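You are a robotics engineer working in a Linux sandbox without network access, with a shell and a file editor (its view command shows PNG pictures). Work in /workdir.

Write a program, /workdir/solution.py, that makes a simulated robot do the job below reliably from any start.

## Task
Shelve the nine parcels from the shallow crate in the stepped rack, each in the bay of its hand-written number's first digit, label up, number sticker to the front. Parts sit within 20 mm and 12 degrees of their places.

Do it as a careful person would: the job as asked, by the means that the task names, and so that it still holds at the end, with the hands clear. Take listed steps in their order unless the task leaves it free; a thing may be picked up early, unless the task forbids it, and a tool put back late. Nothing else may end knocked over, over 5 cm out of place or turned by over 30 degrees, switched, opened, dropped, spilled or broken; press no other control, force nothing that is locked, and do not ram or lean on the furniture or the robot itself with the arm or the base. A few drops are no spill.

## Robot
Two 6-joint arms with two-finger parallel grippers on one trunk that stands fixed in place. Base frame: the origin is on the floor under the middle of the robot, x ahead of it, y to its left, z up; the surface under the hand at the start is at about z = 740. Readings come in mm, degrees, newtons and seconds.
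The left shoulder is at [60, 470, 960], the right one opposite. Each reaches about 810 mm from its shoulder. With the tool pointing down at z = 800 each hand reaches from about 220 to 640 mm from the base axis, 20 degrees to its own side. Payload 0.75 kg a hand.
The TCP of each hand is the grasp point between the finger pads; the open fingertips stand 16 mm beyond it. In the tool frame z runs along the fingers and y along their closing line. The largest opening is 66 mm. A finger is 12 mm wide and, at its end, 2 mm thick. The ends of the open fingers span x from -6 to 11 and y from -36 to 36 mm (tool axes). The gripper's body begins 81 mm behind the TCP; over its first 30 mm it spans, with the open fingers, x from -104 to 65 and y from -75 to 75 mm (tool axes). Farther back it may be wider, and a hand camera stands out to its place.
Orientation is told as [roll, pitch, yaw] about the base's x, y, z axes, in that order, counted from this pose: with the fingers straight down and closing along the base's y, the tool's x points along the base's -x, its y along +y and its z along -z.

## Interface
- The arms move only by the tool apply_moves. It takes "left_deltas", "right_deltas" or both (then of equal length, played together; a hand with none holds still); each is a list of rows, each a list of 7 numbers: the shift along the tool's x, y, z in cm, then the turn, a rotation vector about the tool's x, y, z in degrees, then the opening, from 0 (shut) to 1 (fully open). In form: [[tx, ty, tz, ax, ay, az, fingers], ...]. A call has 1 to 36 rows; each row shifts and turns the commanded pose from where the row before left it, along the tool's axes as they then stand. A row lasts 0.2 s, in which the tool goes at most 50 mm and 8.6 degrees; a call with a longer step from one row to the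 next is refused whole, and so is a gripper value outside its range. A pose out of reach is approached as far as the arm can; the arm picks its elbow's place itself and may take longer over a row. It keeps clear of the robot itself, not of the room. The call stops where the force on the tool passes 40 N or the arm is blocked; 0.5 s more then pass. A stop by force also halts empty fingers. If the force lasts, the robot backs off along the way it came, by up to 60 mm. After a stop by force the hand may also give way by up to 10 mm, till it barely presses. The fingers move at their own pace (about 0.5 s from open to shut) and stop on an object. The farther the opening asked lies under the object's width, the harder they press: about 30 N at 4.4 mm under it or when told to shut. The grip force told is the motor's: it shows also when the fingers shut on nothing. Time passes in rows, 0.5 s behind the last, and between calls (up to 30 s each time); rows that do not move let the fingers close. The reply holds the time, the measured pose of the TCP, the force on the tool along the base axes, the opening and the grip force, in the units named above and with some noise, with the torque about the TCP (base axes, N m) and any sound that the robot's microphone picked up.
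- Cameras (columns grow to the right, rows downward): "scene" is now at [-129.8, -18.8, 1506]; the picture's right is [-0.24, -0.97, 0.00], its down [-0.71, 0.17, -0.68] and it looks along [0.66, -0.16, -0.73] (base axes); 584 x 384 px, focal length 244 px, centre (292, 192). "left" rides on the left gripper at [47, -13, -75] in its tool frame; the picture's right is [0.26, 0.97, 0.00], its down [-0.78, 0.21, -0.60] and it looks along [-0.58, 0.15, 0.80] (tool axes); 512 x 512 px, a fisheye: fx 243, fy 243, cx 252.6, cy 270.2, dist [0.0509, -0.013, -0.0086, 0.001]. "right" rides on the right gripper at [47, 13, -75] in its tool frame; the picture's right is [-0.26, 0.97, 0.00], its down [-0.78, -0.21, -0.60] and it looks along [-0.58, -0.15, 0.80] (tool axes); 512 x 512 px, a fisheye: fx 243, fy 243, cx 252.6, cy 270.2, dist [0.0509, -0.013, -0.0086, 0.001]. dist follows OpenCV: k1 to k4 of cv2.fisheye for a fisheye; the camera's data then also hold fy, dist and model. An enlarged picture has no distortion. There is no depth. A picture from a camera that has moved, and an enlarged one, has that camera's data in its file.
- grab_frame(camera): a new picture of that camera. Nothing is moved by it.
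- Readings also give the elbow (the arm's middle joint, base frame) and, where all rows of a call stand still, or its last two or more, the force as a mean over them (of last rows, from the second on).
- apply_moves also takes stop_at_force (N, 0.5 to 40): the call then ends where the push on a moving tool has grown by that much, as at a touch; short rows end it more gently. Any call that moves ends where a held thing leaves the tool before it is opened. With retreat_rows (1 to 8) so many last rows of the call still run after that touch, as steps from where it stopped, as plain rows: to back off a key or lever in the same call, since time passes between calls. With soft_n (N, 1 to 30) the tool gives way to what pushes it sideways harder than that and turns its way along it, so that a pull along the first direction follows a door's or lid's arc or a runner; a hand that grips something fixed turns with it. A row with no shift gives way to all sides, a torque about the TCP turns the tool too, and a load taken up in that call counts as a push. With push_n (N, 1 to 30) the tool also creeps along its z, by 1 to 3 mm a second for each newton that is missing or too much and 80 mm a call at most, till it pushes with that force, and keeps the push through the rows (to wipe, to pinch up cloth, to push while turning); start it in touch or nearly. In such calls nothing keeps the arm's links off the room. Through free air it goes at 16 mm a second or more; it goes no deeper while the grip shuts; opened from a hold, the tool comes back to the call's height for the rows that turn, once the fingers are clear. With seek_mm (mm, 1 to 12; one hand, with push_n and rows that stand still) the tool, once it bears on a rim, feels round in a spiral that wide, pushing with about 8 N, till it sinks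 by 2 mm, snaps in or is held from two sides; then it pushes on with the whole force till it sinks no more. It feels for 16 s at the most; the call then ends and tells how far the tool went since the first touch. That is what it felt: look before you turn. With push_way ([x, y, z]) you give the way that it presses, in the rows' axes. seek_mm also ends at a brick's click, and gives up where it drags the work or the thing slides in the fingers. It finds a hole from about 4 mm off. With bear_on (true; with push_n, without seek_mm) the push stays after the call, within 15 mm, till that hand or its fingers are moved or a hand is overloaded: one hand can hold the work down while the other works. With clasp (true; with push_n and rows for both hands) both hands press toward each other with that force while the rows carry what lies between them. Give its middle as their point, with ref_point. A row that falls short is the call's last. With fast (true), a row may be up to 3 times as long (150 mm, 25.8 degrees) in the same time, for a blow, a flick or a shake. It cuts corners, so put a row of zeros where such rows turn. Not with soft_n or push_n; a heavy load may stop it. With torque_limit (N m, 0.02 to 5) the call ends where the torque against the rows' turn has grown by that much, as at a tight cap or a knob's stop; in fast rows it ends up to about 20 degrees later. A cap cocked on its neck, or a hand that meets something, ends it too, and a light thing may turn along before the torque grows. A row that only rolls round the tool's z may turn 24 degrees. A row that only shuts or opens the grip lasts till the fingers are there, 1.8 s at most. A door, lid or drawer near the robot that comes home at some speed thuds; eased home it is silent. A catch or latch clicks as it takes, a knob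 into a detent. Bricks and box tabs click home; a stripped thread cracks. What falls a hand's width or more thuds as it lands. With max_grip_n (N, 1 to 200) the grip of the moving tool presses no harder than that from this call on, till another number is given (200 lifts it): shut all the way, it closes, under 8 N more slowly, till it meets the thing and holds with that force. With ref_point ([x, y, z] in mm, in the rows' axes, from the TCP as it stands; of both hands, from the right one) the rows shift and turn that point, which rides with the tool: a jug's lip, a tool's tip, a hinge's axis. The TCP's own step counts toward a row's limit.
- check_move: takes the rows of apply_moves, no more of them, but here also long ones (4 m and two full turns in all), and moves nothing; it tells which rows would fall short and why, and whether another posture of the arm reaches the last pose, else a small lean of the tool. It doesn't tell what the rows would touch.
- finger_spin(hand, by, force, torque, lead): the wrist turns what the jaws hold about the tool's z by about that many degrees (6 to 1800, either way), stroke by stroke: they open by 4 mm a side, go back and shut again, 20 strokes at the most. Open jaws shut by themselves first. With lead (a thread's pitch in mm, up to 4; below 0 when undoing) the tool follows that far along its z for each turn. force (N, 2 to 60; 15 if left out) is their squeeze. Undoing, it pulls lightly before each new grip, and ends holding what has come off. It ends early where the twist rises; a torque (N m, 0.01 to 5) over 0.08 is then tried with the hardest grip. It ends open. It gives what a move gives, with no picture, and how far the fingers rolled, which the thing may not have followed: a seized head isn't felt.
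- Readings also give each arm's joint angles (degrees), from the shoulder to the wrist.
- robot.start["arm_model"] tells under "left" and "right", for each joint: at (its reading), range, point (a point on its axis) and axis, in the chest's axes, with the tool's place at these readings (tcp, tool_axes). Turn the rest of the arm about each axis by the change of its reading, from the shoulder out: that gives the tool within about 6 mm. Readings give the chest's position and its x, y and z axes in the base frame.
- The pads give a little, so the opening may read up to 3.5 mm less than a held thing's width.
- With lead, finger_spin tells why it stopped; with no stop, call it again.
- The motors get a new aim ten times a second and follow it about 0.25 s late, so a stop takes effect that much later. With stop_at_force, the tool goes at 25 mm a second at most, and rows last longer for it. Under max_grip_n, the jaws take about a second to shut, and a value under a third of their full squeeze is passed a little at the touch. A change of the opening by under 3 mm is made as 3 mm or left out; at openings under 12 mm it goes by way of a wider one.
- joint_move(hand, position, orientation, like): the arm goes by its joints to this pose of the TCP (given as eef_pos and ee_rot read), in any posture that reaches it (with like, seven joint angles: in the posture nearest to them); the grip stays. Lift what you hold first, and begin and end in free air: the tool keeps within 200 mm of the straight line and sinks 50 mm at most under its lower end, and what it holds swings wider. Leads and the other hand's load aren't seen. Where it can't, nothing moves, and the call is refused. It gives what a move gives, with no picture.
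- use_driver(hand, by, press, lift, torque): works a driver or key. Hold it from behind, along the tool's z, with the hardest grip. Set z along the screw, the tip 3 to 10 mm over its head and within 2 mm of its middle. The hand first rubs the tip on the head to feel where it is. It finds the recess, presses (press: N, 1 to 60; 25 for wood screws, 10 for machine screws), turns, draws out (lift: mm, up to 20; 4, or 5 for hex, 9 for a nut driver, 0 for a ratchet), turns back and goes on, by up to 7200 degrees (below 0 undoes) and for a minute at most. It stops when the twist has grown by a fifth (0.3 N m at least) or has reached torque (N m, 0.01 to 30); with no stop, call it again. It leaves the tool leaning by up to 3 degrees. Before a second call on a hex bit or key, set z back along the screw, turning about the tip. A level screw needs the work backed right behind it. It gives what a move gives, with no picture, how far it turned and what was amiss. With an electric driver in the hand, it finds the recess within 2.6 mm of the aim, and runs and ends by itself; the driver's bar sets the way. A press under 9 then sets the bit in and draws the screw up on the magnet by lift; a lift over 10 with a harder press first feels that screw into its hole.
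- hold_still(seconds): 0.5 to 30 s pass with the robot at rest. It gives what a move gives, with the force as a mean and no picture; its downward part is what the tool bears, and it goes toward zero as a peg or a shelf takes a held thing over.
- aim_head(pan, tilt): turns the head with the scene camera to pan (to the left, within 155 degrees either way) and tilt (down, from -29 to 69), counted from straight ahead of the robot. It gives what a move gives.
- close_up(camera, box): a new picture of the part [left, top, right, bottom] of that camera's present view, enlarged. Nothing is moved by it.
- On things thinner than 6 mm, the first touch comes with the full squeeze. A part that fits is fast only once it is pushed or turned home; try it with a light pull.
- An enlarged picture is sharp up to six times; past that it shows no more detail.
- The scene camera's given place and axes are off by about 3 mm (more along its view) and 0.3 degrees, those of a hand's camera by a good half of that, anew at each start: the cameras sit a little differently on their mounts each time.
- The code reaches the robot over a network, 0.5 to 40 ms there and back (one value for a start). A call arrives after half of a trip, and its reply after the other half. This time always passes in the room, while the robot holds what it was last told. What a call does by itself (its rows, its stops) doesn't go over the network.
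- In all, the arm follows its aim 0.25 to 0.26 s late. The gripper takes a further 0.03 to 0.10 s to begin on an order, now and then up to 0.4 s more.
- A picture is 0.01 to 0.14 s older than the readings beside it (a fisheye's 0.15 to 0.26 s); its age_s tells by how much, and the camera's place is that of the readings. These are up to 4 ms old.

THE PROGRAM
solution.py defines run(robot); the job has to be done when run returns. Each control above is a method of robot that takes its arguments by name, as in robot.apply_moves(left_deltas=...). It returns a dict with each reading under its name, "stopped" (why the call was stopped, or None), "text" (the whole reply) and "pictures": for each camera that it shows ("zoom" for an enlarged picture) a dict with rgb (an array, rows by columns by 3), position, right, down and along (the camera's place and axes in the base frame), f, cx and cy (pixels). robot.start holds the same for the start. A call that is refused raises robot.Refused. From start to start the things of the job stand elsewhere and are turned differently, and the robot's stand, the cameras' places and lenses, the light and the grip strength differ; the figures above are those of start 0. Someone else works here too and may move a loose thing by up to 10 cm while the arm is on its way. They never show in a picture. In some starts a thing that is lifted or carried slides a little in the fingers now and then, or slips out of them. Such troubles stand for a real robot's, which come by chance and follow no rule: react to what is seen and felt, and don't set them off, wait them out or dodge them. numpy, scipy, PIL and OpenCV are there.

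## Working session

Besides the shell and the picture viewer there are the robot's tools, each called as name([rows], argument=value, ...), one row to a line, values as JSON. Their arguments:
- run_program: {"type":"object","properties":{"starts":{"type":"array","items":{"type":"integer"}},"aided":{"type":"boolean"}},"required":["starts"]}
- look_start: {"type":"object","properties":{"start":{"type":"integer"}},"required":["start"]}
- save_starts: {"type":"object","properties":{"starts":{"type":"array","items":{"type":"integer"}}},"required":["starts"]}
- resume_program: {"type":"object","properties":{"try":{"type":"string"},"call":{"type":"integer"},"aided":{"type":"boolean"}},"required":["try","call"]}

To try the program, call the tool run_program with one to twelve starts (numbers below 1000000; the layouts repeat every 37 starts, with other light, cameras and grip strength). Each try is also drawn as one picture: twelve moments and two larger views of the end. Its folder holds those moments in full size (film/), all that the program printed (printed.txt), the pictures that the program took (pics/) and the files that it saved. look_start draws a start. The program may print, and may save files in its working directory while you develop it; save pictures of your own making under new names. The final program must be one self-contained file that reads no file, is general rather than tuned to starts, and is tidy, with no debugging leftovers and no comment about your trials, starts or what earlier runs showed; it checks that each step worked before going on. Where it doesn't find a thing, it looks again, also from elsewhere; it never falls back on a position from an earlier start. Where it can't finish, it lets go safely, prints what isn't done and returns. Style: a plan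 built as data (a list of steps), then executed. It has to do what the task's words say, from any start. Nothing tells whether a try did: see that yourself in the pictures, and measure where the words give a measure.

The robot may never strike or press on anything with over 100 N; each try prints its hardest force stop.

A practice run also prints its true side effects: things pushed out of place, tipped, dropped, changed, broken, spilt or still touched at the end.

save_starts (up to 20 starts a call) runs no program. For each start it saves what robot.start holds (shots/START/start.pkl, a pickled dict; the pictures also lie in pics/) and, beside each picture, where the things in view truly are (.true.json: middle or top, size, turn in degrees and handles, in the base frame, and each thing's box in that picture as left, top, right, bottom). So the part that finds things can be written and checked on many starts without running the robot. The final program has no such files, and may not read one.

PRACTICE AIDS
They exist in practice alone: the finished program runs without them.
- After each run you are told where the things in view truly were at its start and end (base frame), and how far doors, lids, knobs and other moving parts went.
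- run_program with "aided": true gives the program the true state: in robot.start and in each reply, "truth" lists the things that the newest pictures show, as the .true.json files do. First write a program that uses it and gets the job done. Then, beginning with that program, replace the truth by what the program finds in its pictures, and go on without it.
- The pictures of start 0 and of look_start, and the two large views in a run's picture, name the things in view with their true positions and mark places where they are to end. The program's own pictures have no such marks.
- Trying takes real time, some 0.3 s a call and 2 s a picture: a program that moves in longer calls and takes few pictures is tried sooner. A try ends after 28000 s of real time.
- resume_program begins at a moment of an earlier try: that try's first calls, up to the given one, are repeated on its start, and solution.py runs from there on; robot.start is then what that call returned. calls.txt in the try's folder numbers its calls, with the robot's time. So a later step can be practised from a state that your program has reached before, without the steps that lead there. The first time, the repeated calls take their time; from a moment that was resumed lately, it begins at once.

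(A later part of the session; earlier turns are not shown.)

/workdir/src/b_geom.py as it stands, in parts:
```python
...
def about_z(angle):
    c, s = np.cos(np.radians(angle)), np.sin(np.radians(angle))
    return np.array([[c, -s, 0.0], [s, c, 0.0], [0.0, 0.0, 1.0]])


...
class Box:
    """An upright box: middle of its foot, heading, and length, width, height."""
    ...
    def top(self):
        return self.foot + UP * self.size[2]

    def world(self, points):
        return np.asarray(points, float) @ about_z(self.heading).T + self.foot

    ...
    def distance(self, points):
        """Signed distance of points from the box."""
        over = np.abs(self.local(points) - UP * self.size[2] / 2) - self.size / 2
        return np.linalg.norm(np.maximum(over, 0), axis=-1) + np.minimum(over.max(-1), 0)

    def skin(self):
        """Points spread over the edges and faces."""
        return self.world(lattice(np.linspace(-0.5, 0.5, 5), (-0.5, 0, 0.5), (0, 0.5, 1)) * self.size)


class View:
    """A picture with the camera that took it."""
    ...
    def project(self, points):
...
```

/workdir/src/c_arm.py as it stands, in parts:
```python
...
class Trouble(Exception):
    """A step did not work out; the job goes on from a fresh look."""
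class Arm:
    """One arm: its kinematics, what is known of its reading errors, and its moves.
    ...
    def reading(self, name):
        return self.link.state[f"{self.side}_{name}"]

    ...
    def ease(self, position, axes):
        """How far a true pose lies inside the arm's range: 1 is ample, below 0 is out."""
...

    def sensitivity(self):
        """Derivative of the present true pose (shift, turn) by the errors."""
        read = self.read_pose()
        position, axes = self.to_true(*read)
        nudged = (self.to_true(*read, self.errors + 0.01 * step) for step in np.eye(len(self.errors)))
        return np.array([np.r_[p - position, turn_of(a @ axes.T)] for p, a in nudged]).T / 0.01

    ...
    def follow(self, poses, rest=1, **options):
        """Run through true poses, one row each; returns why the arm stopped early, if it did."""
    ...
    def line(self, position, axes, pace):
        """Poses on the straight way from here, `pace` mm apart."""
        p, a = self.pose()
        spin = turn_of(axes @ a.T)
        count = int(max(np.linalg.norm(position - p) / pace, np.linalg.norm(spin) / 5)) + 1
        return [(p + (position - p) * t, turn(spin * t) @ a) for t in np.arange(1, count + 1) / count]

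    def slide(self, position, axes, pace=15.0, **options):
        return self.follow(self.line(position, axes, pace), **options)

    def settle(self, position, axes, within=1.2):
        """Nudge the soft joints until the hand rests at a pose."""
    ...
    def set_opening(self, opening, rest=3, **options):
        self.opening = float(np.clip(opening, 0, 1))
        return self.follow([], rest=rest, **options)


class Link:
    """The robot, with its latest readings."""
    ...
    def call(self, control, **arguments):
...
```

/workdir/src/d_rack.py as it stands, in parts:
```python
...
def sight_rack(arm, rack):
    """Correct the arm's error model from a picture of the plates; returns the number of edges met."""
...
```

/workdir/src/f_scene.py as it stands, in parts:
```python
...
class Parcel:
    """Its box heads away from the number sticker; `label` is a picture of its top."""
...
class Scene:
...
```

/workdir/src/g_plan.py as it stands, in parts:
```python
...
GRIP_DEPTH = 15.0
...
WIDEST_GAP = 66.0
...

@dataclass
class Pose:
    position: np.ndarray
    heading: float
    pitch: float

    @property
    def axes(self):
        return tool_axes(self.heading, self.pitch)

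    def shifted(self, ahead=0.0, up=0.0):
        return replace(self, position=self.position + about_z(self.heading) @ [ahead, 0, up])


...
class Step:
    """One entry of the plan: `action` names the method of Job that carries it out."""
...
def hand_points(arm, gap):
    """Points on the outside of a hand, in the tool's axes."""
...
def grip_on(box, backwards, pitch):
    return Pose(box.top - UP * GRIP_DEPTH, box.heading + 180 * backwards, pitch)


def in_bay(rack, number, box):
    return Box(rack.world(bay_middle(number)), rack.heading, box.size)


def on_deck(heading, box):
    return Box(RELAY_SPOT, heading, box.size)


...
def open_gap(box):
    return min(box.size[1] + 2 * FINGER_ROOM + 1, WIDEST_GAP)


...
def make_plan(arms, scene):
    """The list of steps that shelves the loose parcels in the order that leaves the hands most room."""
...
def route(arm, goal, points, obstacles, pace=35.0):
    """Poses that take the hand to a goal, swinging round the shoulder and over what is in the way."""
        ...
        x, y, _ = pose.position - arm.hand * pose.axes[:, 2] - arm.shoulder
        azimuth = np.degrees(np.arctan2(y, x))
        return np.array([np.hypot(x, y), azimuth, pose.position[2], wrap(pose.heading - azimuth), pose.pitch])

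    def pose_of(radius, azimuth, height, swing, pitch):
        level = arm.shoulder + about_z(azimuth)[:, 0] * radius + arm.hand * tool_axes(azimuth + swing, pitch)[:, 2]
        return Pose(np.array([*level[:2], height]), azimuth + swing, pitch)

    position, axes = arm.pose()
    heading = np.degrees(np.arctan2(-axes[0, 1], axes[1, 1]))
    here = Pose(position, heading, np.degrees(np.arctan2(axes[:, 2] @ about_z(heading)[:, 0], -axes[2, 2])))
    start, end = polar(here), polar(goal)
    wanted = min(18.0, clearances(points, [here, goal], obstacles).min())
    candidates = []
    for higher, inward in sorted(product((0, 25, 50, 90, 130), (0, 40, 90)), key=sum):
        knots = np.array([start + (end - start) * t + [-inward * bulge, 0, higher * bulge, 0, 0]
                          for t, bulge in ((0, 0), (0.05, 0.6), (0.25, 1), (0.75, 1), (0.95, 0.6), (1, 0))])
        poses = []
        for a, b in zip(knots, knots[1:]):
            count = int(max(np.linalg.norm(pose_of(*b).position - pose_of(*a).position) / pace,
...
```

```bash
cd /workdir; cat solution.py; cat dev/rack1.py; ls runs/007_start0 runs/007_start0/pics runs/008_start1 runs/008_start1/pics | head -80; cat shots/0/pics/000_scene.true.json | head -60
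```

```text
import numpy as np, pickle
from scipy.spatial.transform import Rotation as Rot
R0=np.diag([-1.,1.,-1.])
def rpy2R(r): return Rot.from_euler('xyz',r,degrees=True).as_matrix()@R0
def R2rpy(R): return Rot.from_matrix(R@R0).as_euler('xyz',degrees=True)
def ori(head,pitch): return rpy2R([0,-pitch,head])
LOG=[]
class Arm:
    def __init__(s,robot,side):
        s.robot=robot; s.side=side; s.r=robot.start; s.g=1.0
    def meas(s): return np.array(s.r[s.side+'_eef_pos']),rpy2R(s.r[s.side+'_ee_rot'])
    def rows(s,p,R,step=30,astep=7):
        p0,Rc=s.meas(); p=np.array(p,float); w=Rot.from_matrix(Rc.T@R).as_rotvec()
        n=int(max(1,np.ceil(np.linalg.norm(p-p0)/step),np.ceil(np.degrees(np.linalg.norm(w))/astep)))
        rows=[]
        for i in range(n):
            rows.append(list(Rc.T@(p-p0)/n/10)+list(np.degrees(w)/n)+[s.g]); Rc=Rc@Rot.from_rotvec(w/n).as_matrix()
        return rows
    def go(s,p,R,hold=0,step=30,quiet=True,**k):
        rows=s.rows(p,R,step)+[[0]*6+[s.g]]*hold
        for i in range(0,len(rows),36):
            s.r=s.robot.apply_moves(**{s.side+'_deltas':rows[i:i+36]},**k)
        if not quiet: s.rep(np.round(p,1))
        return s.r
    def rep(s,t):
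        r=s.r; d=s.side
        print(t,r['clock'],'got',r[d+'_eef_pos'],r[d+'_ee_rot'],'F',r[d+'_force'],r[d+'_finger_gap'],r[d+'_grip_force'],r['stopped'])
    def snap(s,tag,box=None):
        r=s.robot.close_up(camera=s.side,box=box) if box else s.robot.grab_frame(camera=s.side)
        LOG.append(dict(tag=tag,side=s.side,pic=list(r['pictures'].values())[0],r={k:v for k,v in s.r.items() if k not in('pictures','text')},r2={k:v for k,v in r.items() if k not in('pictures','text')}))
def run(robot):
    A=Arm(robot,'right'); L=Arm(robot,'left')
    T=robot.start['truth']
    k=np.array([t for t in T if 'rack' in t['name']][0]['centre'])
    L.go([280,600,1100],ori(0,0))
    rng=np.random.default_rng(1)
    A.go([k[0]-60,k[1],1050],ori(0,10))
    for i in range(36):
        while True:
            p=np.array([k[0]+rng.uniform(-120,10),k[1]+rng.uniform(-150,190),rng.uniform(930,1010)]); R=ori(rng.uniform(-25,25),rng.uniform(0,30))
            d=np.linalg.norm(p-200*R[:,2]-[60,-470,960])
            if 200<d<580: break
        A.go(p,R,hold=1); A.snap('rack')
        if i%6==0:
            for d in ([0,8,0],[0,-8,0],[8,0,0],[-8,0,0]):
                A.go(p+d,R,hold=1); A.snap('small')
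    A.go([280,-500,1050],ori(0,0))
    for t in T:
        if t['name']!='small parcel': continue
        c=np.array(t['centre']); h=(t['yaw']+90+90)%180-90
        a=L if c[1]>0 else A; sh=[60,470 if a is L else -470,960]
        for pitch in range(0,50,5):
            R=ori(h,pitch); p=np.array([c[0]-10,c[1],t['foot_top_z'][1]+60])
            if np.linalg.norm(p-200*R[:,2]-sh)<580: break
        a.go([a.meas()[0][0],a.meas()[0][1],950],a.meas()[1]); a.go([p[0],p[1],950],R); a.go(p,R,hold=1); a.snap(('parcel',t,pitch)); 
        a.go([p[0],p[1],950],R); a.go([300,sh[1]*.7,980],ori(0,10))
    A.go([100,-100,980],ori(0,0)); A.g=0.6
    A.go([100,-100,900],ori(0,0),hold=2,quiet=False)
    A.go([100,-100,780],ori(0,0),stop_at_force=12,quiet=False); print(A.r['text'][-600:])
    pickle.dump((LOG,T,robot.start['arm_model']),open('log.pkl','wb'))
from kit import *
from scipy.optimize import least_squares
from scipy.ndimage import map_coordinates
def yel(rgb):
    f=rgb.astype(np.float32)+6; return cv2.GaussianBlur((np.minimum(f[...,0],f[...,1])-f[...,2])/np.maximum(f[...,0],f[...,1]),(0,0),.8)
names='pitch w lx0 lx1 lz ux0 ux1 uz lfx lf0 lf1 ufx uf0 uf1 wf'.split()
g0=np.array([76,50,-120.6,-90.4,778.4,17,47,844,-135.5,751,781,2,815,846,50.])
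def plates(g):
    p,w,lx0,lx1,lz,ux0,ux1,uz,lfx,lf0,lf1,ufx,uf0,uf1,wf=g; P=[]
    for i in range(9):
        y=(2-i)*p if i<5 else (6.5-i)*p
        a,b,z,fx,f0,f1=(lx0,lx1,lz,lfx,lf0,lf1) if i<5 else (ux0,ux1,uz,ufx,uf0,uf1)
        P.append([[a,y+w/2,z],[a,y-w/2,z],[b,y-w/2,z],[b,y+w/2,z]])
        P.append([[fx,y+wf/2,f0],[fx,y-wf/2,f0],[fx,y-wf/2,f1],[fx,y+wf/2,f1]])
    return np.array(P)
ts=np.linspace(.15,.85,5)
def samples(g):
    P=plates(g); Q=np.roll(P,-1,1)
    X=P[:,:,None]+(Q-P)[:,:,None]*ts[None,None,:,None]
    T=np.broadcast_to((Q-P)[:,:,None],X.shape); C=np.broadcast_to(P.mean(1)[:,None,None],X.shape)
    return X.reshape(-1,3),T.reshape(-1,3),C.reshape(-1,3)
def adj(p,d):
    q=dict(p); R=Rot.from_rotvec(np.radians(d[3:])).as_matrix()
    q['position']=p['position']+d[:3]
    for k in('right','down','along'): q[k]=R@p[k]
    return q
def match(p,Y,g,k,rng):
    X,T,C=samples(g); u=proj(p,X+k); t=proj(p,X+k+T*.01)-u; n=np.stack([-t[:,1],t[:,0]],1); n/=np.linalg.norm(n,axis=1,keepdims=True)
    n*=np.sign(((u-proj(p,C+k))*n).sum(1))[:,None]
    s=np.arange(-rng-2,rng+2.1,.5); pts=u[:,None]+n[:,None]*s[None,:,None]
    v=map_coordinates(Y,[pts[...,1]-.5,pts[...,0]-.5],order=1,cval=np.nan)
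    gr=np.nan_to_num(v[:,:-8]-v[:,8:]); j=gr.argmax(1); 
    w=np.clip(gr-gr.max(1,keepdims=True)*.6,0,None)*(abs(np.arange(gr.shape[1])-j[:,None])<7); off=(w*s[4:-4]).sum(1)/(w.sum(1)+1e-9)
    ok=(gr.max(1)>.35)&(np.abs(off)<rng-1)
    return np.where(ok)[0],(u+n*off[:,None])[ok],n[ok]
if __name__=='__main__':
    V=[]
    for s in [0,3,5,18,23,29,41,1000]:
        p=loadpic(sorted(glob.glob(f'../runs/007_start{s}/pics/*_zoom.png'))[3])
        k=np.array([t for t in truth(s) if 'rack' in t['name']][0]['centre']); k[2]=0
        V.append([p,yel(p['rgb']),k,np.array([3,3,3,.3,.3,.3])])
    for f in sorted(glob.glob('../runs/005_start0/pics/0[0-3]*_zoom.png')):
        p=loadpic(f); V.append([p,yel(p['rgb']),np.array([366,-425,0.]),np.array([10,10,10,4,4,4])])
    g=g0.copy(); D=np.zeros((len(V),6))
    for it,rng in enumerate([10,10,8,8,6,5,4,3,3]):
        M=[match(adj(v[0],D[i]),v[1],g,v[2],rng*(2 if i>7 and it<4 else 1)) for i,v in enumerate(V)]
        def res(x):
            X=samples(x[:15])[0]; d=x[15:].reshape(-1,6); r=[(x[:15]-g0)/20]
            for i,v in enumerate(V):
                idx,u,n=M[i]; e=((proj(adj(v[0],d[i]),X[idx]+v[2])-u)*n).sum(1); c=rng/6
                r+=[np.sign(e)*np.sqrt(np.log1p((e/c)**2))*c,d[i]/v[3]*2]
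            return np.concatenate(r)
        x=least_squares(res,np.r_[g,D.ravel()],max_nfev=8).x; g=x[:15]; D=x[15:].reshape(-1,6)
    print(dict(zip(names,g.round(1).tolist()))); np.set_printoptions(suppress=True); print(D.round(1)); print([len(m[0]) for m in M])
    pickle.dump((g,[adj(v[0],D[i]) for i,v in enumerate(V)],[v[2] for v in V]),open('rackfit.pkl','wb'))
    ims=[]
    for i in (0,4,9,12,15,16):
        p=adj(V[i][0],D[i]); img=p['rgb'].copy()
        for P in plates(g):
            for a in range(4): line(img,p,P[a]+V[i][2],P[a-1]+V[i][2],(255,0,0))
        ims.append(img)
    save(grid(ims,3),'m1.png')
runs/007_start0:
calls.txt
film
film.png
pics
printed.txt
solution.py

runs/007_start0/pics:
000_left.json
000_left.png
000_right.json
000_right.png
000_scene.json
000_scene.png
005_scene.json
005_scene.png
006_zoom.json
006_zoom.png
007_zoom.json
007_zoom.png
008_zoom.json
008_zoom.png
010_scene.json
010_scene.png
011_zoom.json
011_zoom.png
013_right.json
013_right.png
016_right.json
016_right.png
018_right.json
018_right.png

runs/008_start1:
calls.txt
film
film.png
log.pkl
pics
printed.txt
solution.py

runs/008_start1/pics:
000_left.json
000_left.png
000_right.json
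000_right.png
000_scene.json
000_scene.png
005_right.json
005_right.png
007_right.json
007_right.png
009_right.json
009_right.png
012_right.json
012_right.png
014_right.json
014_right.png
016_right.json
016_right.png
018_right.json
018_right.png
021_right.json
021_right.png
023_right.json
023_right.png
025_right.json
025_right.png
028_right.json
028_right.png
030_right.json
030_right.png
032_right.json
032_right.png
034_right.json
034_right.png
036_right.json
036_right.png
{"time_s": 0.0, "things": [{"name": "small parcel", "centre": [547.0, -5.0, 776.0], "size": [54.0, 111.0, 61.0], "yaw": -86.0, "tilt": 0, "foot_top_z": [745.0, 806.0], "box": [240, 181, 259, 212]}, {"name": "small parcel", "centre": [410.0, -53.0, 784.0], "size": [49.0, 103.0, 77.0], "yaw": 97.0, "tilt": 0, "foot_top_z": [745.0, 822.0], "box": [256, 202, 278, 236]}, {"name": "small parcel", "centre": [528.0, 182.0, 774.0], "size": [55.0, 99.0, 57.0], "yaw": -84.0, "tilt": 0, "foot_top_z": [745.0, 802.0], "box": [192, 193, 211, 222]}, {"name": "small parcel", "centre": [385.0, 187.0, 780.0], "size": [51.0, 113.0, 69.0], "yaw": -86.0, "tilt": 0, "foot_top_z": [745.0, 814.0], "box": [188, 219, 209, 257]}, {"name": "small parcel", "centre": [557.0, -99.0, 778.0], "size": [47.0, 107.0, 65.0], "yaw": 97.0, "tilt": 0, "foot_top_z": [745.0, 810.0], "box": [263, 175, 282, 206]}, {"name": "small parcel", "centre": [393.0, 107.0, 786.0], "size": [53.0, 105.0, 81.0], "yaw": -84.0, "tilt": 0, "foot_top_z": [745.0, 826.0], "box": [210, 211, 233, 249]}, {"name": "small parcel", "centre": [538.0, 88.0, 782.0], "size": [55.0, 114.0, 73.0], "yaw": 94.0, "tilt": 0, "foot_top_z": [745.0, 818.0], "box": [215, 185, 236, 218]}, {"name": "small parcel", "centre": [418.0, -133.0, 775.0], "size": [49.0, 97.0, 59.0], "yaw": -83.0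, "tilt": 0, "foot_top_z": [745.0, 804.0], "box": [278, 200, 298, 230]}, {"name": "small parcel", "centre": [401.0, 27.0, 773.0], "size": [52.0, 109.0, 55.0], "yaw": -84.0, "tilt": 0, "foot_top_z": [745.0, 800.0], "box": [235, 210, 256, 242]}, {"name": "stepped parcel rack", "centre": [366.0, -425.0, 842.0], "size": [394.0, 271.0, 205.0], "yaw": -90.0, "tilt": 0, "foot_top_z": [740.0, 945.0], "box": [306, 149, 437, 259]}, {"name": "shallow parcel crate", "centre": [472.0, 34.0, 769.0], "size": [428.0, 308.0, 58.0], "yaw": -84.0, "tilt": 0, "foot_top_z": [740.0, 798.0], "box": [179, 171, 309, 269]}, {"name": "battery cover", "centre": [320.0, 345.0, 748.0], "size": [47.0, 67.0, 17.0], "yaw": 3.0, "tilt": 0, "foot_top_z": [740.0, 757.0], "box": [137, 261, 163, 282]}, {"name": "battery cover", "centre": [230.0, 345.0, 748.0], "size": [47.0, 67.0, 17.0], "yaw": -3.0, "tilt": 0, "foot_top_z": [740.0, 757.0], "box": [131, 288, 160, 306]}, {"name": "battery cover", "centre": [410.0, 345.0, 748.0], "size": [47.0, 67.0, 17.0], "yaw": 1.0, "tilt": 0, "foot_top_z": [740.0, 757.0], "box": [142, 238, 166, 256]}]}
```

View /workdir/start0/pics/000_scene.png

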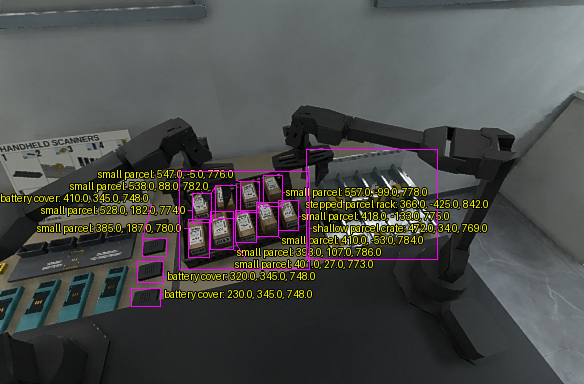

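```bash
cd /workdir; cat > src/h_job.py <<'EOF'


# ---------------------------------------------------------------- doing the job

PARKING = {"left": Pose(np.array([280.0, 600.0, 1100.0]), 0, 0), "right": Pose(np.array([280.0, -700.0, 1100.0]), 0, 0)}
WAITING = {"left": Pose(np.array([330.0, 470.0, 1040.0]), 0, 0), "right": Pose(np.array([330.0, -470.0, 1040.0]), 0, 0)}
GRIP_FORCE = 14.0
TOUCH_FORCE = 16.0
HOVER = 50.0


@dataclass
class Hold:
    """How a parcel sits in a hand: the TCP's place over the middle of its foot, and the fingers' lean."""
    side: str
    number: int
    backwards: bool
    ahead: float
    up: float
    pitch: float

    def pose_for(self, box):
        """The hand's pose that puts the held parcel where this box is."""
        return Pose(box.foot, box.heading + 180 * self.backwards, self.pitch).shifted(self.ahead, self.up)

    def in_tool(self, points):
        """From the parcel's axes to the tool's."""
        pose = self.pose_for(Box(np.zeros(3), 0.0, None))
        return (points - pose.position) @ pose.axes


class Job:
    def __init__(self, robot):
        self.link = Link(robot)
        self.arms = {side: Arm(self.link, side) for side in ("left", "right")}
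        self.scene = Scene()
        self.hold = None

    def execute(self, steps):
        for step in steps:
            getattr(self, step.action)(step)

    # moves

    def outline(self, arm):
        """Points on a hand and on what it holds."""
        points = hand_points(arm, arm.reading("finger_gap"))
        if self.hold and self.hold.side == arm.side:
            size = self.scene.parcels[self.hold.number].box.size
            points = np.vstack([points, self.hold.in_tool(Box(np.zeros(3), 0.0, size).skin())])
        return points

    def obstacles(self):
        return self.scene.obstacles(without=[self.hold.number] if self.hold else [])

    def travel(self, arm, goal):
        stopped = arm.follow(route(arm, goal, self.outline(arm), self.obstacles()), rest=2)
        if stopped or np.linalg.norm(arm.pose()[0] - goal.position) > 25:
            raise Trouble(f"the {arm.side} hand did not get through: {stopped}")

    def take_turn(self, side):
        """Send the other hand out of the way and return this one."""
        for other in self.arms.values():
            if other.side != side and other.sign * other.pose()[0][1] < 450:
                self.travel(other, WAITING[other.side])
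        return self.arms[side]

    def rise(self, arm, height):
        """Straight up by `height`, or as far as the arm reaches."""
        position, axes = arm.pose()
        while height > 15 and arm.ease(position + UP * height, axes) < 0:
            height -= 5
        return arm.slide(position + UP * height, axes, pace=12.0)

    def lower(self, arm, pose):
        """Straight down to a pose, ending at a touch; returns by how much the hand stayed above it."""
        above = pose.shifted(up=arm.pose()[0][2] - pose.position[2])
        arm.settle(above.position, above.axes)
        arm.slide(pose.position, pose.axes, pace=5.0, stop_at_force=TOUCH_FORCE)
        return arm.pose()[0][2] - pose.position[2]

    def highest_near(self, box, number):
        """Top of the highest thing around a box, leaving out one parcel."""
        return max([other.top[2] for other in self.scene.obstacles(without=[number])
                    if other.distance(box.skin()).min() < 70], default=box.foot[2])

    # steps

    def park(self, step):
        arm, goal = self.arms[step.side], PARKING[step.side]
        if self.scene.rack is None:
            arm.slide(goal.position, goal.axes, pace=35.0)
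        else:
            self.travel(arm, goal)

    def sight_plates(self, step):
        arm, rack = self.arms["right"], self.scene.rack
        for x, y, z, heading, pitch in ((-110, 0, 260, 0, 12), (-100, -110, 220, 20, 20),
                                        (-40, 120, 250, -20, 5), (-90, 150, 210, 10, 25)):
            pose = Pose(rack.world([x, y, z]), rack.heading + heading, pitch)
            while arm.ease(pose.position, pose.axes) < 0.3:
                pose = replace(pose, position=pose.position + (WAITING["right"].position - pose.position) * 0.1)
            self.travel(arm, pose)
            print("plates", sight_rack(arm, rack))

    def pick(self, step):
        arm, parcel = self.take_turn(step.side), self.scene.parcels[step.number]
        arm.opening = open_gap(parcel.box) / WIDEST_GAP
        grip = grip_on(parcel.box, step.backwards, step.pitch)
        clear = max(self.highest_near(parcel.box, step.number), parcel.box.top[2])
        self.travel(arm, grip.shifted(up=max(clear + 32 - grip.position[2], HOVER)))
        self.measure(arm, step.number)
        grip = grip_on(parcel.box, step.backwards, step.pitch)
        near = grip.shifted(up=GRIP_DEPTH + 26)
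        arm.slide(near.position, near.axes, pace=8.0)
        if self.lower(arm, grip) > 7:
            self.rise(arm, HOVER)
            raise Trouble(f"the fingers met something beside parcel {step.number}")
        arm.set_opening(0, rest=6, max_grip_n=GRIP_FORCE)
        here = arm.as_pose()
        ahead, _, up = (here.position - parcel.box.foot) @ about_z(here.heading)
        self.hold = Hold(step.side, step.number, step.backwards, ahead, up, here.pitch)
        self.gripped(arm)
        self.rise(arm, max(self.highest_near(parcel.box, step.number) - parcel.box.foot[2], 10) + 20)
        self.check_hold(arm)

    def set_down(self, arm, place):
        parcel = self.scene.parcels[self.hold.number]
        pose = self.hold.pose_for(place).shifted(up=-1.5)
        short = self.lower(arm, pose)
        print("short", round(short, 1))
        if short > 8:
            raise Trouble(f"parcel {self.hold.number} met something on the way down")
        arm.set_opening((arm.reading("finger_gap") + 8) / WIDEST_GAP)
        parcel.box, self.hold = place, None
        self.rise(arm, HOVER + 10)

    def relay(self, step):
        arm = self.take_turn(step.side)
        place = on_deck(step.heading, self.scene.parcels[step.number].box)
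        self.travel(arm, self.hold.pose_for(place).shifted(up=30))
        self.check_hold(arm)
        self.set_down(arm, place)

    def shelve(self, step):
        arm, parcel = self.take_turn(step.side), self.scene.parcels[step.number]
        place = in_bay(self.scene.rack, step.number, parcel.box)
        clear = DIVIDER_HEIGHT + 14
        self.travel(arm, self.hold.pose_for(place).shifted(up=clear))
        self.check_hold(arm)
        self.set_down(arm, place)
        parcel.shelved = True
EOF
python - <<'EOF'
import re
p='/workdir/src/g_plan.py'; s=open(p).read()
old=s[s.index("@dataclass\nclass Pose:"):s.index("@dataclass\nclass Step:")]
s=s.replace(old,'')
s=s.replace('''    position, axes = arm.pose()
    heading = np.degrees(np.arctan2(-axes[0, 1], axes[1, 1]))
    here = Pose(position, heading, np.degrees(np.arctan2(axes[:, 2] @ about_z(heading)[:, 0], -axes[2, 2])))
''','''    here = arm.as_pose()
''')
open(p,'w').write(s)
p='/workdir/src/b_geom.py'; s=open(p).read()
s=s.replace("@dataclass\nclass Box:",old.replace('class Pose:\n','class Pose:\n    """A pose of a hand whose fingers close on a level line."""\n')+"@dataclass\nclass Box:")
open(p,'w').write(s)
p='/workdir/src/c_arm.py'; s=open(p).read()
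s=s.replace('''    def sensitivity(self):''','''    def as_pose(self):
        position, axes = self.pose()
        heading = np.degrees(np.arctan2(-axes[0, 1], axes[1, 1]))
        return Pose(position, heading, np.degrees(np.arctan2(axes[:, 2] @ about_z(heading)[:, 0], -axes[2, 2])))

    def sensitivity(self):''')
open(p,'w').write(s)
EOF
cat > dev/aid1.py <<'EOF'


import pickle
NUM={61:1,77:2,57:3,69:4,65:5,81:6,73:7,59:8,55:9}
def tbox(t): return Box(np.array([*t['centre'][:2],t['foot_top_z'][0]],float),t['yaw']+90,np.array(t['size'],float)[[1,0,2]])
LOG=[]
class Dev(Job):
    def note(self,tag,reply,**k):
        st={a:b for a,b in self.link.state.items() if a not in('pictures','text','arm_model')}
        LOG.append(dict(tag=tag,pic=list(reply['pictures'].values())[0],state=st,errors={s:(a.errors.copy(),a.covariance.copy()) for s,a in self.arms.items()},**k))
    def snap(self,arm,tag,**k):
        self.note(tag,self.link.call('grab_frame',camera=arm.side),side=arm.side,**k)
    def tp(self,n):
        return [t for t in self.link.state['truth'] if t['name']=='small parcel' and NUM.get(int(t['size'][2]))==n]
    def zoom(self,pt,half,tag):
        v=View(self.head); c=v.project(pt); r=half/np.linalg.norm(pt-v.position)*v.focal[0]
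        self.note(tag,self.link.call('close_up',camera='scene',box=[int(c[0]-r),int(c[1]-r*.7),int(c[0]+r),int(c[1]+r*.7)]))
    def survey(self,step):
        self.link.call('aim_head',pan=0,tilt=54)
        r=self.link.call('grab_frame',camera='scene'); self.note('scene',r); self.head=r['pictures']['scene']
        for t in self.link.state['truth']:
            if 'rack' in t['name']: self.scene.rack=tbox(t)
            if 'crate' in t['name']: self.scene.crate=tbox(t)
            if t['name']=='small parcel': self.scene.parcels[NUM[int(t['size'][2])]]=Parcel(tbox(t))
        c=self.scene.crate
        self.zoom(self.scene.rack.foot+UP*90,290,'zrack')
        for y in(-100,100): self.zoom(c.world([0,y,60]),190,'zcrate')
    def overview(self,step):
        arm=self.take_turn(step.side); c=self.scene.crate
        for x,y,z,h,p in ((-130,-40,330,0,0),(-120,100,230,-15,10),(-60,20,200,15,20)):
            pose=Pose(c.world([x,y*arm.sign,z]),c.heading+h*arm.sign,p)
            while arm.ease(pose.position, pose.axes) < 0.3:
                pose = replace(pose, position=pose.position + (WAITING[arm.side].position - pose.position) * [.1,.1,0])
            self.travel(arm,pose); self.snap(arm,'over')
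    def measure(self,arm,n):
        self.snap(arm,'hover',n=n); t=self.tp(n)
        if t:
            print('measure',n,t[0]['centre'],t[0]['yaw'],t[0]['foot_top_z'],'was',self.scene.parcels[n].box.foot.round(1),round(self.scene.parcels[n].box.heading,1))
            self.scene.parcels[n].box=tbox(t[0])
            if abs(self.scene.parcels[n].box.foot[2]-DECK_Z)<6: self.scene.parcels[n].box.foot[2]=DECK_Z
    def gripped(self,arm):
        self.snap(arm,'gripped',n=self.hold.number,hold=vars(self.hold).copy()); print(' gripped',arm.reading('finger_gap'),arm.reading('grip_force'),{k:np.round(v,1) for k,v in vars(self.hold).items() if k!='side'})
    def check_hold(self,arm):
        self.snap(arm,'held',n=self.hold.number,hold=vars(self.hold).copy()); t=self.tp(self.hold.number); p,a=arm.pose()
        size=self.scene.parcels[self.hold.number].box.size
        print(' held',arm.reading('finger_gap'),arm.reading('grip_force'),'think',(p+a@self.hold.in_tool(UP*size[2]/2)).round(1),t and (t[0]['centre'],t[0]['yaw'],t[0]['tilt']))
    def set_down(self,arm,place):
        n=self.hold.number
        Job.set_down(self,arm,place); self.snap(arm,'after',n=n); t=self.tp(n)
        print(' put',place.foot.round(1),place.heading,t and (t[0]['centre'],t[0]['yaw'],t[0]['tilt'],t[0]['foot_top_z']),self.link.state['clock'])
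def run(robot):
    job=Dev(robot)
    try:
        job.execute([Step('park','left'),Step('park','right'),Step('survey'),Step('sight_plates'),Step('overview','right'),Step('overview','left')])
        plan=make_plan({'right':job.arms['right']},job.scene)
        print([(s.action,s.number,s.backwards,s.pitch) for s in plan])
        job.execute(plan)
        job.execute([Step('park','right')])
        job.zoom(job.scene.rack.foot+UP*90,290,'zrack')
    finally:
        pickle.dump((LOG,robot.start['arm_model']),open('log.pkl','wb'))
EOF
cat > dev/build.sh <<'EOF'
#!/bin/bash
# usage: build.sh [extra dev file]
cd /workdir
cat src/[a-y]_*.py $1 > solution.py
python -m pyflakes solution.py 2>/dev/null
python -c "import ast;ast.parse(open('/workdir/solution.py').read())" && wc -l solution.py
EOF
chmod +x dev/build.sh; dev/build.sh dev/aid1.py
```

```text
884 solution.py
```

run_program(starts=[0], aided=true)

```text
start 0: the program crashed; ended at 9 s after 5 calls; force stops 0; side effects: none; picture: runs/009_start0/film.png
truly, at the start (base frame, mm): small parcel middle [547.0, -5.0, 776.0], turned -86.0 degrees; small parcel middle [410.0, -53.0, 784.0], turned 97.0 degrees; small parcel middle [528.0, 182.0, 774.0], turned -84.0 degrees; small parcel middle [385.0, 187.0, 780.0], turned -86.0 degrees; small parcel middle [557.0, -99.0, 778.0], turned 97.0 degrees; small parcel middle [393.0, 107.0, 786.0], turned -84.0 degrees; small parcel middle [538.0, 88.0, 782.0], turned 94.0 degrees; small parcel middle [418.0, -133.0, 775.0], turned -83.0 degrees; small parcel middle [401.0, 27.0, 773.0], turned -84.0 degrees; stepped parcel rack middle [366.0, -425.0, 842.0], turned -90.0 degrees; shallow parcel crate middle [472.0, 34.0, 769.0], turned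 -84.0 degrees; battery cover middle [320.0, 345.0, 748.0], turned 3.0 degrees; battery cover middle [230.0, 345.0, 748.0], turned -3.0 degrees; battery cover middle [410.0, 345.0, 748.0], turned 1.0 degrees
truly, at the end (base frame, mm): small parcel middle [547.0, -5.0, 776.0], turned -86.0 degrees; small parcel middle [410.0, -53.0, 784.0], turned 97.0 degrees; small parcel middle [528.0, 182.0, 774.0], turned -84.0 degrees; small parcel middle [385.0, 187.0, 780.0], turned -86.0 degrees; small parcel middle [557.0, -99.0, 778.0], turned 97.0 degrees; small parcel middle [393.0, 107.0, 786.0], turned -84.0 degrees; small parcel middle [538.0, 88.0, 782.0], turned 94.0 degrees; small parcel middle [418.0, -133.0, 775.0], turned -83.0 degrees; small parcel middle [401.0, 27.0, 773.0], turned -84.0 degrees; handheld scanner middle [281.0, 645.0, 751.0], turned -92.0 degrees; handheld scanner middle [281.0, 548.0, 751.0], turned -89.0 degrees; handheld scanner middle [281.0, 742.0, 751.0], turned -87.0 degrees; handheld scanner middle [281.0, 450.0, 751.0], turned -93.0 degrees; charging dock middle [445.0, 595.0, 761.0], turned -90.0 degrees; stepped parcel rack middle [366.0, -425.0, 842.0], turned -90.0 degrees; battery cover middle [320.0, 345.0, 748.0], turned 3.0 degrees
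Traceback (most recent call last):
  File "solution.py", line 877, in run
    job.execute([Step('park','left'),Step('park','right'),Step('survey'),Step('sight_plates'),Step('overview','right'),Step('overview','left')])
    ~~~~~~~~~~~^^^^^^^^^^^^^^^^^^^^^^^^^^^^^^^^^^^^^^^^^^^^^^^^^^^^^^^^^^^^^^^^^^^^^^^^^^^^^^^^^^^^^^^^^^^^^^^^^^^^^^^^^^^^^^^^^^^^^^^^^^^^^^^^^
  File "solution.py", line 712, in execute
    getattr(self, step.action)(step)
    ~~~~~~~~~~~~~~~~~~~~~~~~~~^^^^^^
  File "solution.py", line 850, in survey
    for y in(-100,100): self.zoom(c.world([0,y,60]),190,'zcrate')
                                  ^^^^^^^
AttributeError: 'NoneType' object has no attribute 'world'
```

```bash
cd /workdir; python - <<'EOF'
p='dev/aid1.py'; s=open(p).read()
s=s.replace("        for t in self.link.state['truth']:\n            if 'rack'","        print([t['name'] for t in self.link.state['truth']])\n        for t in self.link.robot.start['truth']+self.link.state['truth']:\n            if 'rack'")
open(p,'w').write(s)
EOF
dev/build.sh dev/aid1.py; ls runs/009_start0/pics
```

```text
885 solution.py
000_left.json
000_left.png
000_right.json
000_right.png
000_scene.json
000_scene.png
005_scene.json
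005_scene.png
006_zoom.json
006_zoom.png
```

run_program(starts=[0], aided=true)

```text
start 0: the program crashed; ended at 59 s after 37 calls; force stops 0; side effects: none; picture: runs/010_start0/film.png
truly, at the start (base frame, mm): small parcel middle [547.0, -5.0, 776.0], turned -86.0 degrees; small parcel middle [410.0, -53.0, 784.0], turned 97.0 degrees; small parcel middle [528.0, 182.0, 774.0], turned -84.0 degrees; small parcel middle [385.0, 187.0, 780.0], turned -86.0 degrees; small parcel middle [557.0, -99.0, 778.0], turned 97.0 degrees; small parcel middle [393.0, 107.0, 786.0], turned -84.0 degrees; small parcel middle [538.0, 88.0, 782.0], turned 94.0 degrees; small parcel middle [418.0, -133.0, 775.0], turned -83.0 degrees; small parcel middle [401.0, 27.0, 773.0], turned -84.0 degrees; stepped parcel rack middle [366.0, -425.0, 842.0], turned -90.0 degrees; shallow parcel crate middle [472.0, 34.0, 769.0], turned -84.0 degrees; battery cover middle [320.0, 345.0, 748.0], turned 3.0 degrees; battery cover middle [230.0, 345.0, 748.0], turned -3.0 degrees; battery cover middle [410.0, 345.0, 748.0], turned 1.0 degrees
truly, at the end (base frame, mm): small parcel middle [547.0, -5.0, 776.0], turned -86.0 degrees; small parcel middle [410.0, -53.0, 784.0], turned 97.0 degrees; small parcel middle [528.0, 182.0, 774.0], turned -84.0 degrees; small parcel middle [385.0, 187.0, 780.0], turned -86.0 degrees; small parcel middle [557.0, -99.0, 778.0], turned 97.0 degrees; small parcel middle [393.0, 107.0, 786.0], turned -84.0 degrees; small parcel middle [538.0, 88.0, 782.0], turned 94.0 degrees; small parcel middle [418.0, -133.0, 775.0], turned -83.0 degrees; small parcel middle [401.0, 27.0, 773.0], turned -84.0 degrees; shallow parcel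 crate middle [472.0, 34.0, 769.0], turned -84.0 degrees; handheld scanner middle [281.0, 450.0, 751.0], turned -93.0 degrees; handheld scanner middle [281.0, 548.0, 751.0], turned -89.0 degrees; battery cover middle [320.0, 345.0, 748.0], turned 3.0 degrees; battery cover middle [410.0, 345.0, 748.0], turned 1.0 degrees; battery cover middle [230.0, 345.0, 748.0], turned -3.0 degrees; charging dock middle [445.0, 595.0, 761.0], turned -90.0 degrees
['small parcel', 'small parcel', 'small parcel', 'small parcel', 'small parcel', 'small parcel', 'small parcel', 'small parcel', 'small parcel', 'handheld scanner', 'handheld scanner', 'handheld scanner', 'handheld scanner', 'charging dock', 'stepped parcel rack', 'battery cover']
plates 182
plates 160
plates 136
plates 188
[('pick', 1, False, 34), ('shelve', 1, False, 0.0), ('pick', 2, False, 0), ('shelve', 2, False, 0.0), ('pick', 8, False, 0), ('shelve', 8, False, 0.0), ('pick', 6, False, 42), ('shelve', 6, False, 0.0), ('pick', 9, False, 10), ('shelve', 9, False, 0.0), ('pick', 5, True, 18), ('relay', 5, False, 0.0), ('pick', 5, False, 0), ('shelve', 5, False, 0.0)]
measure 1 [547.0, -5.0, 776.0] -86.0 [745.0, 806.0] was [547.  -5. 745.] 4.0
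Traceback (most recent call last):
  File "solution.py", line 881, in run
    job.execute(plan)
    ~~~~~~~~~~~^^^^^^
  File "solution.py", line 712, in execute
    getattr(self, step.action)(step)
    ~~~~~~~~~~~~~~~~~~~~~~~~~~^^^^^^
  File "solution.py", line 789, in pick
    raise Trouble(f"the fingers met something beside parcel {step.number}")
<run_path>.Trouble: the fingers met something beside parcel 1
```

```bash
cd /workdir; tail -12 runs/010_start0/calls.txt | cut -c1-400
```

```text
26 39.1 s grab_frame
27 41.4 s apply_moves
28 41.4 s grab_frame
29 45.8 s apply_moves
30 50.6 s apply_moves
31 50.6 s grab_frame
32 51.9 s apply_moves
33 52.9 s apply_moves
34 53.8 s apply_moves
35 54.8 s apply_moves
36 57.5 s apply_moves
37 59.2 s apply_moves
```

View /workdir/runs/010_start0/film.png

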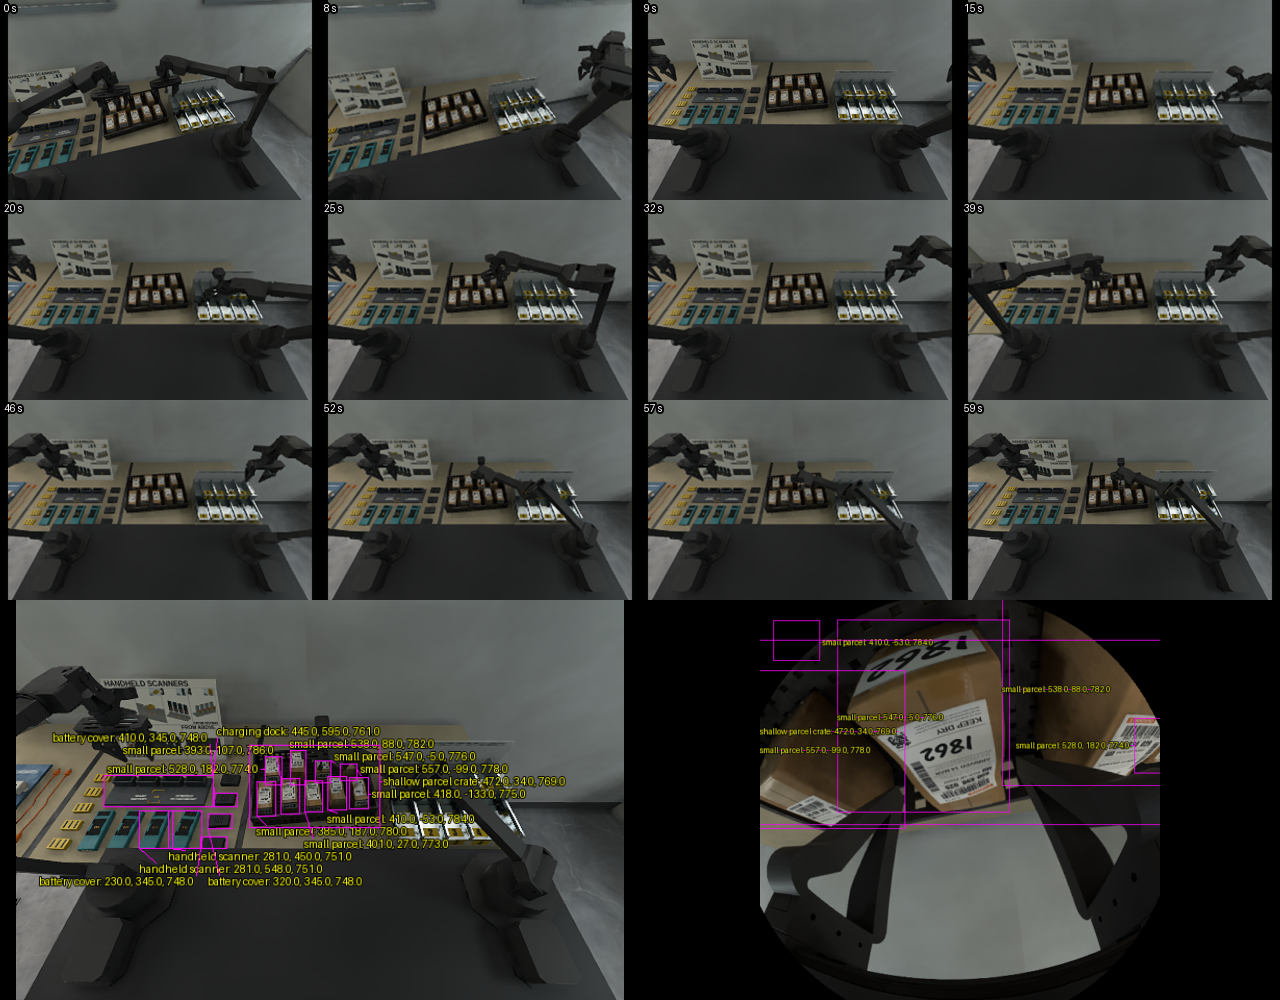

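```bash
cd /workdir; python - <<'EOF'
p='dev/aid1.py'; s=open(p).read()
s=s.replace("class Dev(Job):",'''TRACE=open('trace.txt','w')
_call=Link.call
def traced(self,control,**k):
    r=_call(self,control,**k); self.n=getattr(self,'n',0)+1
    if control=='apply_moves':
        side='left' if 'left_deltas' in k else 'right'; rows=k[side+'_deltas']; a=JOB.arms[side]; P=a.as_pose()
        print(self.n,r['clock'],side,len(rows),{x:y for x,y in k.items() if 'deltas' not in x},P.position.round(1),round(P.heading,1),round(P.pitch,1),'F',r[side+'_force'],'gap',r[side+'_finger_gap'],r[side+'_grip_force'],r['stopped'],file=TRACE)
        extra=[l for l in r['text'].split('\\n') if not any(l.startswith(x) for x in('clock','left_','right_','chest','head'))]
        if extra and (r['stopped'] or len(extra)>1 or len(extra[0])>60): print('     ',extra,file=TRACE)
    else: print(self.n,control,k,file=TRACE)
    TRACE.flush(); return r
Link.call=traced
class Dev(Job):
    def execute(self,steps):
        for s in steps: print('--',s,file=TRACE); Job.execute(self,[s])''').replace("    job=Dev(robot)\n","    global JOB\n    JOB=job=Dev(robot)\n")
open(p,'w').write(s)
EOF
dev/build.sh dev/aid1.py
```

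```text
900 solution.py
```

run_program(starts=[0], aided=true)

```text
start 0: the program crashed; ended at 61 s after 39 calls; force stops 0; side effects: none; picture: runs/011_start0/film.png
truly, at the start (base frame, mm): small parcel middle [547.0, -5.0, 776.0], turned -86.0 degrees; small parcel middle [410.0, -53.0, 784.0], turned 97.0 degrees; small parcel middle [528.0, 182.0, 774.0], turned -84.0 degrees; small parcel middle [385.0, 187.0, 780.0], turned -86.0 degrees; small parcel middle [557.0, -99.0, 778.0], turned 97.0 degrees; small parcel middle [393.0, 107.0, 786.0], turned -84.0 degrees; small parcel middle [538.0, 88.0, 782.0], turned 94.0 degrees; small parcel middle [418.0, -133.0, 775.0], turned -83.0 degrees; small parcel middle [401.0, 27.0, 773.0], turned -84.0 degrees; stepped parcel rack middle [366.0, -425.0, 842.0], turned -90.0 degrees; shallow parcel crate middle [472.0, 34.0, 769.0], turned -84.0 degrees; battery cover middle [320.0, 345.0, 748.0], turned 3.0 degrees; battery cover middle [230.0, 345.0, 748.0], turned -3.0 degrees; battery cover middle [410.0, 345.0, 748.0], turned 1.0 degrees
truly, at the end (base frame, mm): small parcel middle [547.0, -5.0, 776.0], turned -86.0 degrees; small parcel middle [410.0, -53.0, 784.0], turned 97.0 degrees; small parcel middle [528.0, 182.0, 774.0], turned -84.0 degrees; small parcel middle [385.0, 187.0, 780.0], turned -86.0 degrees; small parcel middle [557.0, -99.0, 778.0], turned 97.0 degrees; small parcel middle [393.0, 107.0, 786.0], turned -84.0 degrees; small parcel middle [538.0, 88.0, 782.0], turned 94.0 degrees; small parcel middle [418.0, -133.0, 775.0], turned -83.0 degrees; small parcel middle [401.0, 27.0, 773.0], turned -84.0 degrees; shallow parcel crate middle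 [472.0, 34.0, 769.0], turned -84.0 degrees; handheld scanner middle [281.0, 450.0, 751.0], turned -93.0 degrees; handheld scanner middle [281.0, 548.0, 751.0], turned -89.0 degrees; battery cover middle [320.0, 345.0, 748.0], turned 3.0 degrees; battery cover middle [410.0, 345.0, 748.0], turned 1.0 degrees; battery cover middle [230.0, 345.0, 748.0], turned -3.0 degrees; charging dock middle [445.0, 595.0, 761.0], turned -90.0 degrees
['small parcel', 'small parcel', 'small parcel', 'small parcel', 'small parcel', 'small parcel', 'small parcel', 'small parcel', 'small parcel', 'handheld scanner', 'handheld scanner', 'handheld scanner', 'handheld scanner', 'charging dock', 'stepped parcel rack', 'battery cover']
plates 186
plates 158
plates 137
plates 185
[('pick', 1, False, 34), ('shelve', 1, False, 0.0), ('pick', 2, False, 0), ('shelve', 2, False, 0.0), ('pick', 6, False, 42), ('shelve', 6, False, 0.0), ('pick', 9, False, 10), ('shelve', 9, False, 0.0), ('pick', 5, True, 18), ('relay', 5, False, 0.0), ('pick', 5, False, 0), ('shelve', 5, False, 0.0), ('pick', 8, False, 0), ('shelve', 8, False, 0.0)]
measure 1 [547.0, -5.0, 776.0] -86.0 [745.0, 806.0] was [547.  -5. 745.] 4.0
Traceback (most recent call last):
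  File "solution.py", line 896, in run
    job.execute(plan)
    ~~~~~~~~~~~^^^^^^
  File "solution.py", line 844, in execute
    for s in steps: print('--',s,file=TRACE); Job.execute(self,[s])
                                              ~~~~~~~~~~~^^^^^^^^^^
  File "solution.py", line 712, in execute
    getattr(self, step.action)(step)
    ~~~~~~~~~~~~~~~~~~~~~~~~~~^^^^^^
  File "solution.py", line 789, in pick
    raise Trouble(f"the fingers met something beside parcel {step.number}")
<run_path>.Trouble: the fingers met something beside parcel 1
```

```bash
cd /workdir; cat runs/011_start0/trace.txt | cut -c1-330 | tail -40
```

```text
18 25.3 right 8 {} [363.4 -74.8 963.4] 20.8 9.1 F [5.4, 8.5, 1.3] gap 65.9 0.0 None
      ["right joints allow a turn about the tool's z of: [130.0, -210.0]"]
19 grab_frame {'camera': 'right'}
20 27.7 right 9 {} [417.3   7.6 946.8] -8.8 20.4 F [-8.1, -14.9, -2.9] gap 65.9 0.1 None
      ["right joints allow a turn about the tool's z of: [100.0, -240.0]"]
21 grab_frame {'camera': 'right'}
-- Step(action='overview', side='left', number=None, backwards=False, pitch=0.0, heading=0.0)
22 32.0 right 19 {} [ 328.1 -471.6 1036.1] 0.0 -0.3 F [6.7, 0.0, 1.2] gap 65.9 0.1 None
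      ["right joints allow a turn about the tool's z of: [170.0, -170.0]"]
23 37.0 left 22 {} [ 346.7   75.6 1068. ] 5.9 0.2 F [-8.9, 11.9, -7.2] gap 65.9 0.1 None
      ["left joints allow a turn about the tool's z of: [230.0, -110.0]"]
24 grab_frame {'camera': 'left'}
25 39.1 left 8 {} [341.9 118.1 963.4] -8.8 9.3 F [6.9, -9.1, 1.8] gap 65.9 0.1 None
      ["left joints allow a turn about the tool's z of: [220.0, -120.0]"]
26 grab_frame {'camera': 'left'}
27 41.5 left 9 {} [408.4  52.9 946.7] 20.8 20.4 F [-7.6, 11.2, -2.5] gap 65.9 0.1 None
      ["left joints allow a turn about the tool's z of: [250.0, -90.0]"]
28 grab_frame {'camera': 'left'}
-- Step(action='pick', side='right', number=1, backwards=False, pitch=34, heading=0.0)
29 45.8 left 17 {} [ 333.6  463.2 1038.8] 0.1 -0.2 F [7.2, -0.3, 2.0] gap 65.9 0.1 None
      ["left joints allow a turn about the tool's z of: [170.0, -170.0]"]
30 50.6 right 21 {} [548.2  -6.2 853.3] 3.8 33.8 F [-10.3, -13.1, 1.7] gap 65.9 0.0 None
      ["right joints allow a turn about the tool's z of: [110.0, -230.0]"]
31 grab_frame {'camera': 'right'}
32 51.9 right 4 {} [548.9  -4.3 833.4] 4.2 34.3 F [-1.8, -0.5, 2.8] gap 65.9 0.1 None
      ["right joints allow a turn about the tool's z of: [110.0, -230.0]"]
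33 52.9 right 2 {} [546.5  -6.5 825.2] 4.0 33.6 F [6.8, 8.5, 0.3] gap 65.9 0.0 None
      ["right joints allow a turn about the tool's z of: [110.0, -230.0]"]
34 53.8 right 2 {} [544.8  -6.1 825. ] 3.9 33.4 F [8.8, 10.2, -1.4] gap 65.9 0.2 None
      ["right joints allow a turn about the tool's z of: [110.0, -230.0]"]
35 54.9 right 2 {} [545.2  -5.1 828.3] 4.0 33.7 F [13.7, 16.1, -5.0] gap 65.9 0.1 None
      ["right joints allow a turn about the tool's z of: [110.0, -230.0]"]
36 55.8 right 2 {} [545.4  -5.4 830.3] 4.0 33.9 F [1.3, 0.8, -4.5] gap 65.9 0.0 None
      ["right joints allow a turn about the tool's z of: [110.0, -230.0]"]
37 56.7 right 2 {} [546.8  -4.6 835.6] 4.1 34.2 F [-0.1, -0.4, -4.8] gap 65.9 0.2 None
      ["right joints allow a turn about the tool's z of: [110.0, -230.0]"]
38 59.7 right 10 {'stop_at_force': 16.0} [5.502e+02 1.000e-01 8.100e+02] 3.7 34.8 F [-8.9, -11.0, 1.5] gap 65.9 0.0 stopped in row 10 (right hand): the force on the tool changed by as much as was asked; the commanded pose now lies on the row's line, as far along as the tool got
      ["right joints allow a turn about the tool's z of: [110.0, -230.0]", "stopped in row 10 (right hand): the force on the tool changed by as much as was asked; the commanded pose now lies on the row's line, as far along as the tool got"]
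39 61.4 right 6 {} [546.1  -2.8 840.2] 3.9 33.7 F [1.5, 2.0, -5.8] gap 65.9 0.0 None
      ["right joints allow a turn about the tool's z of: [110.0, -230.0]"]
```

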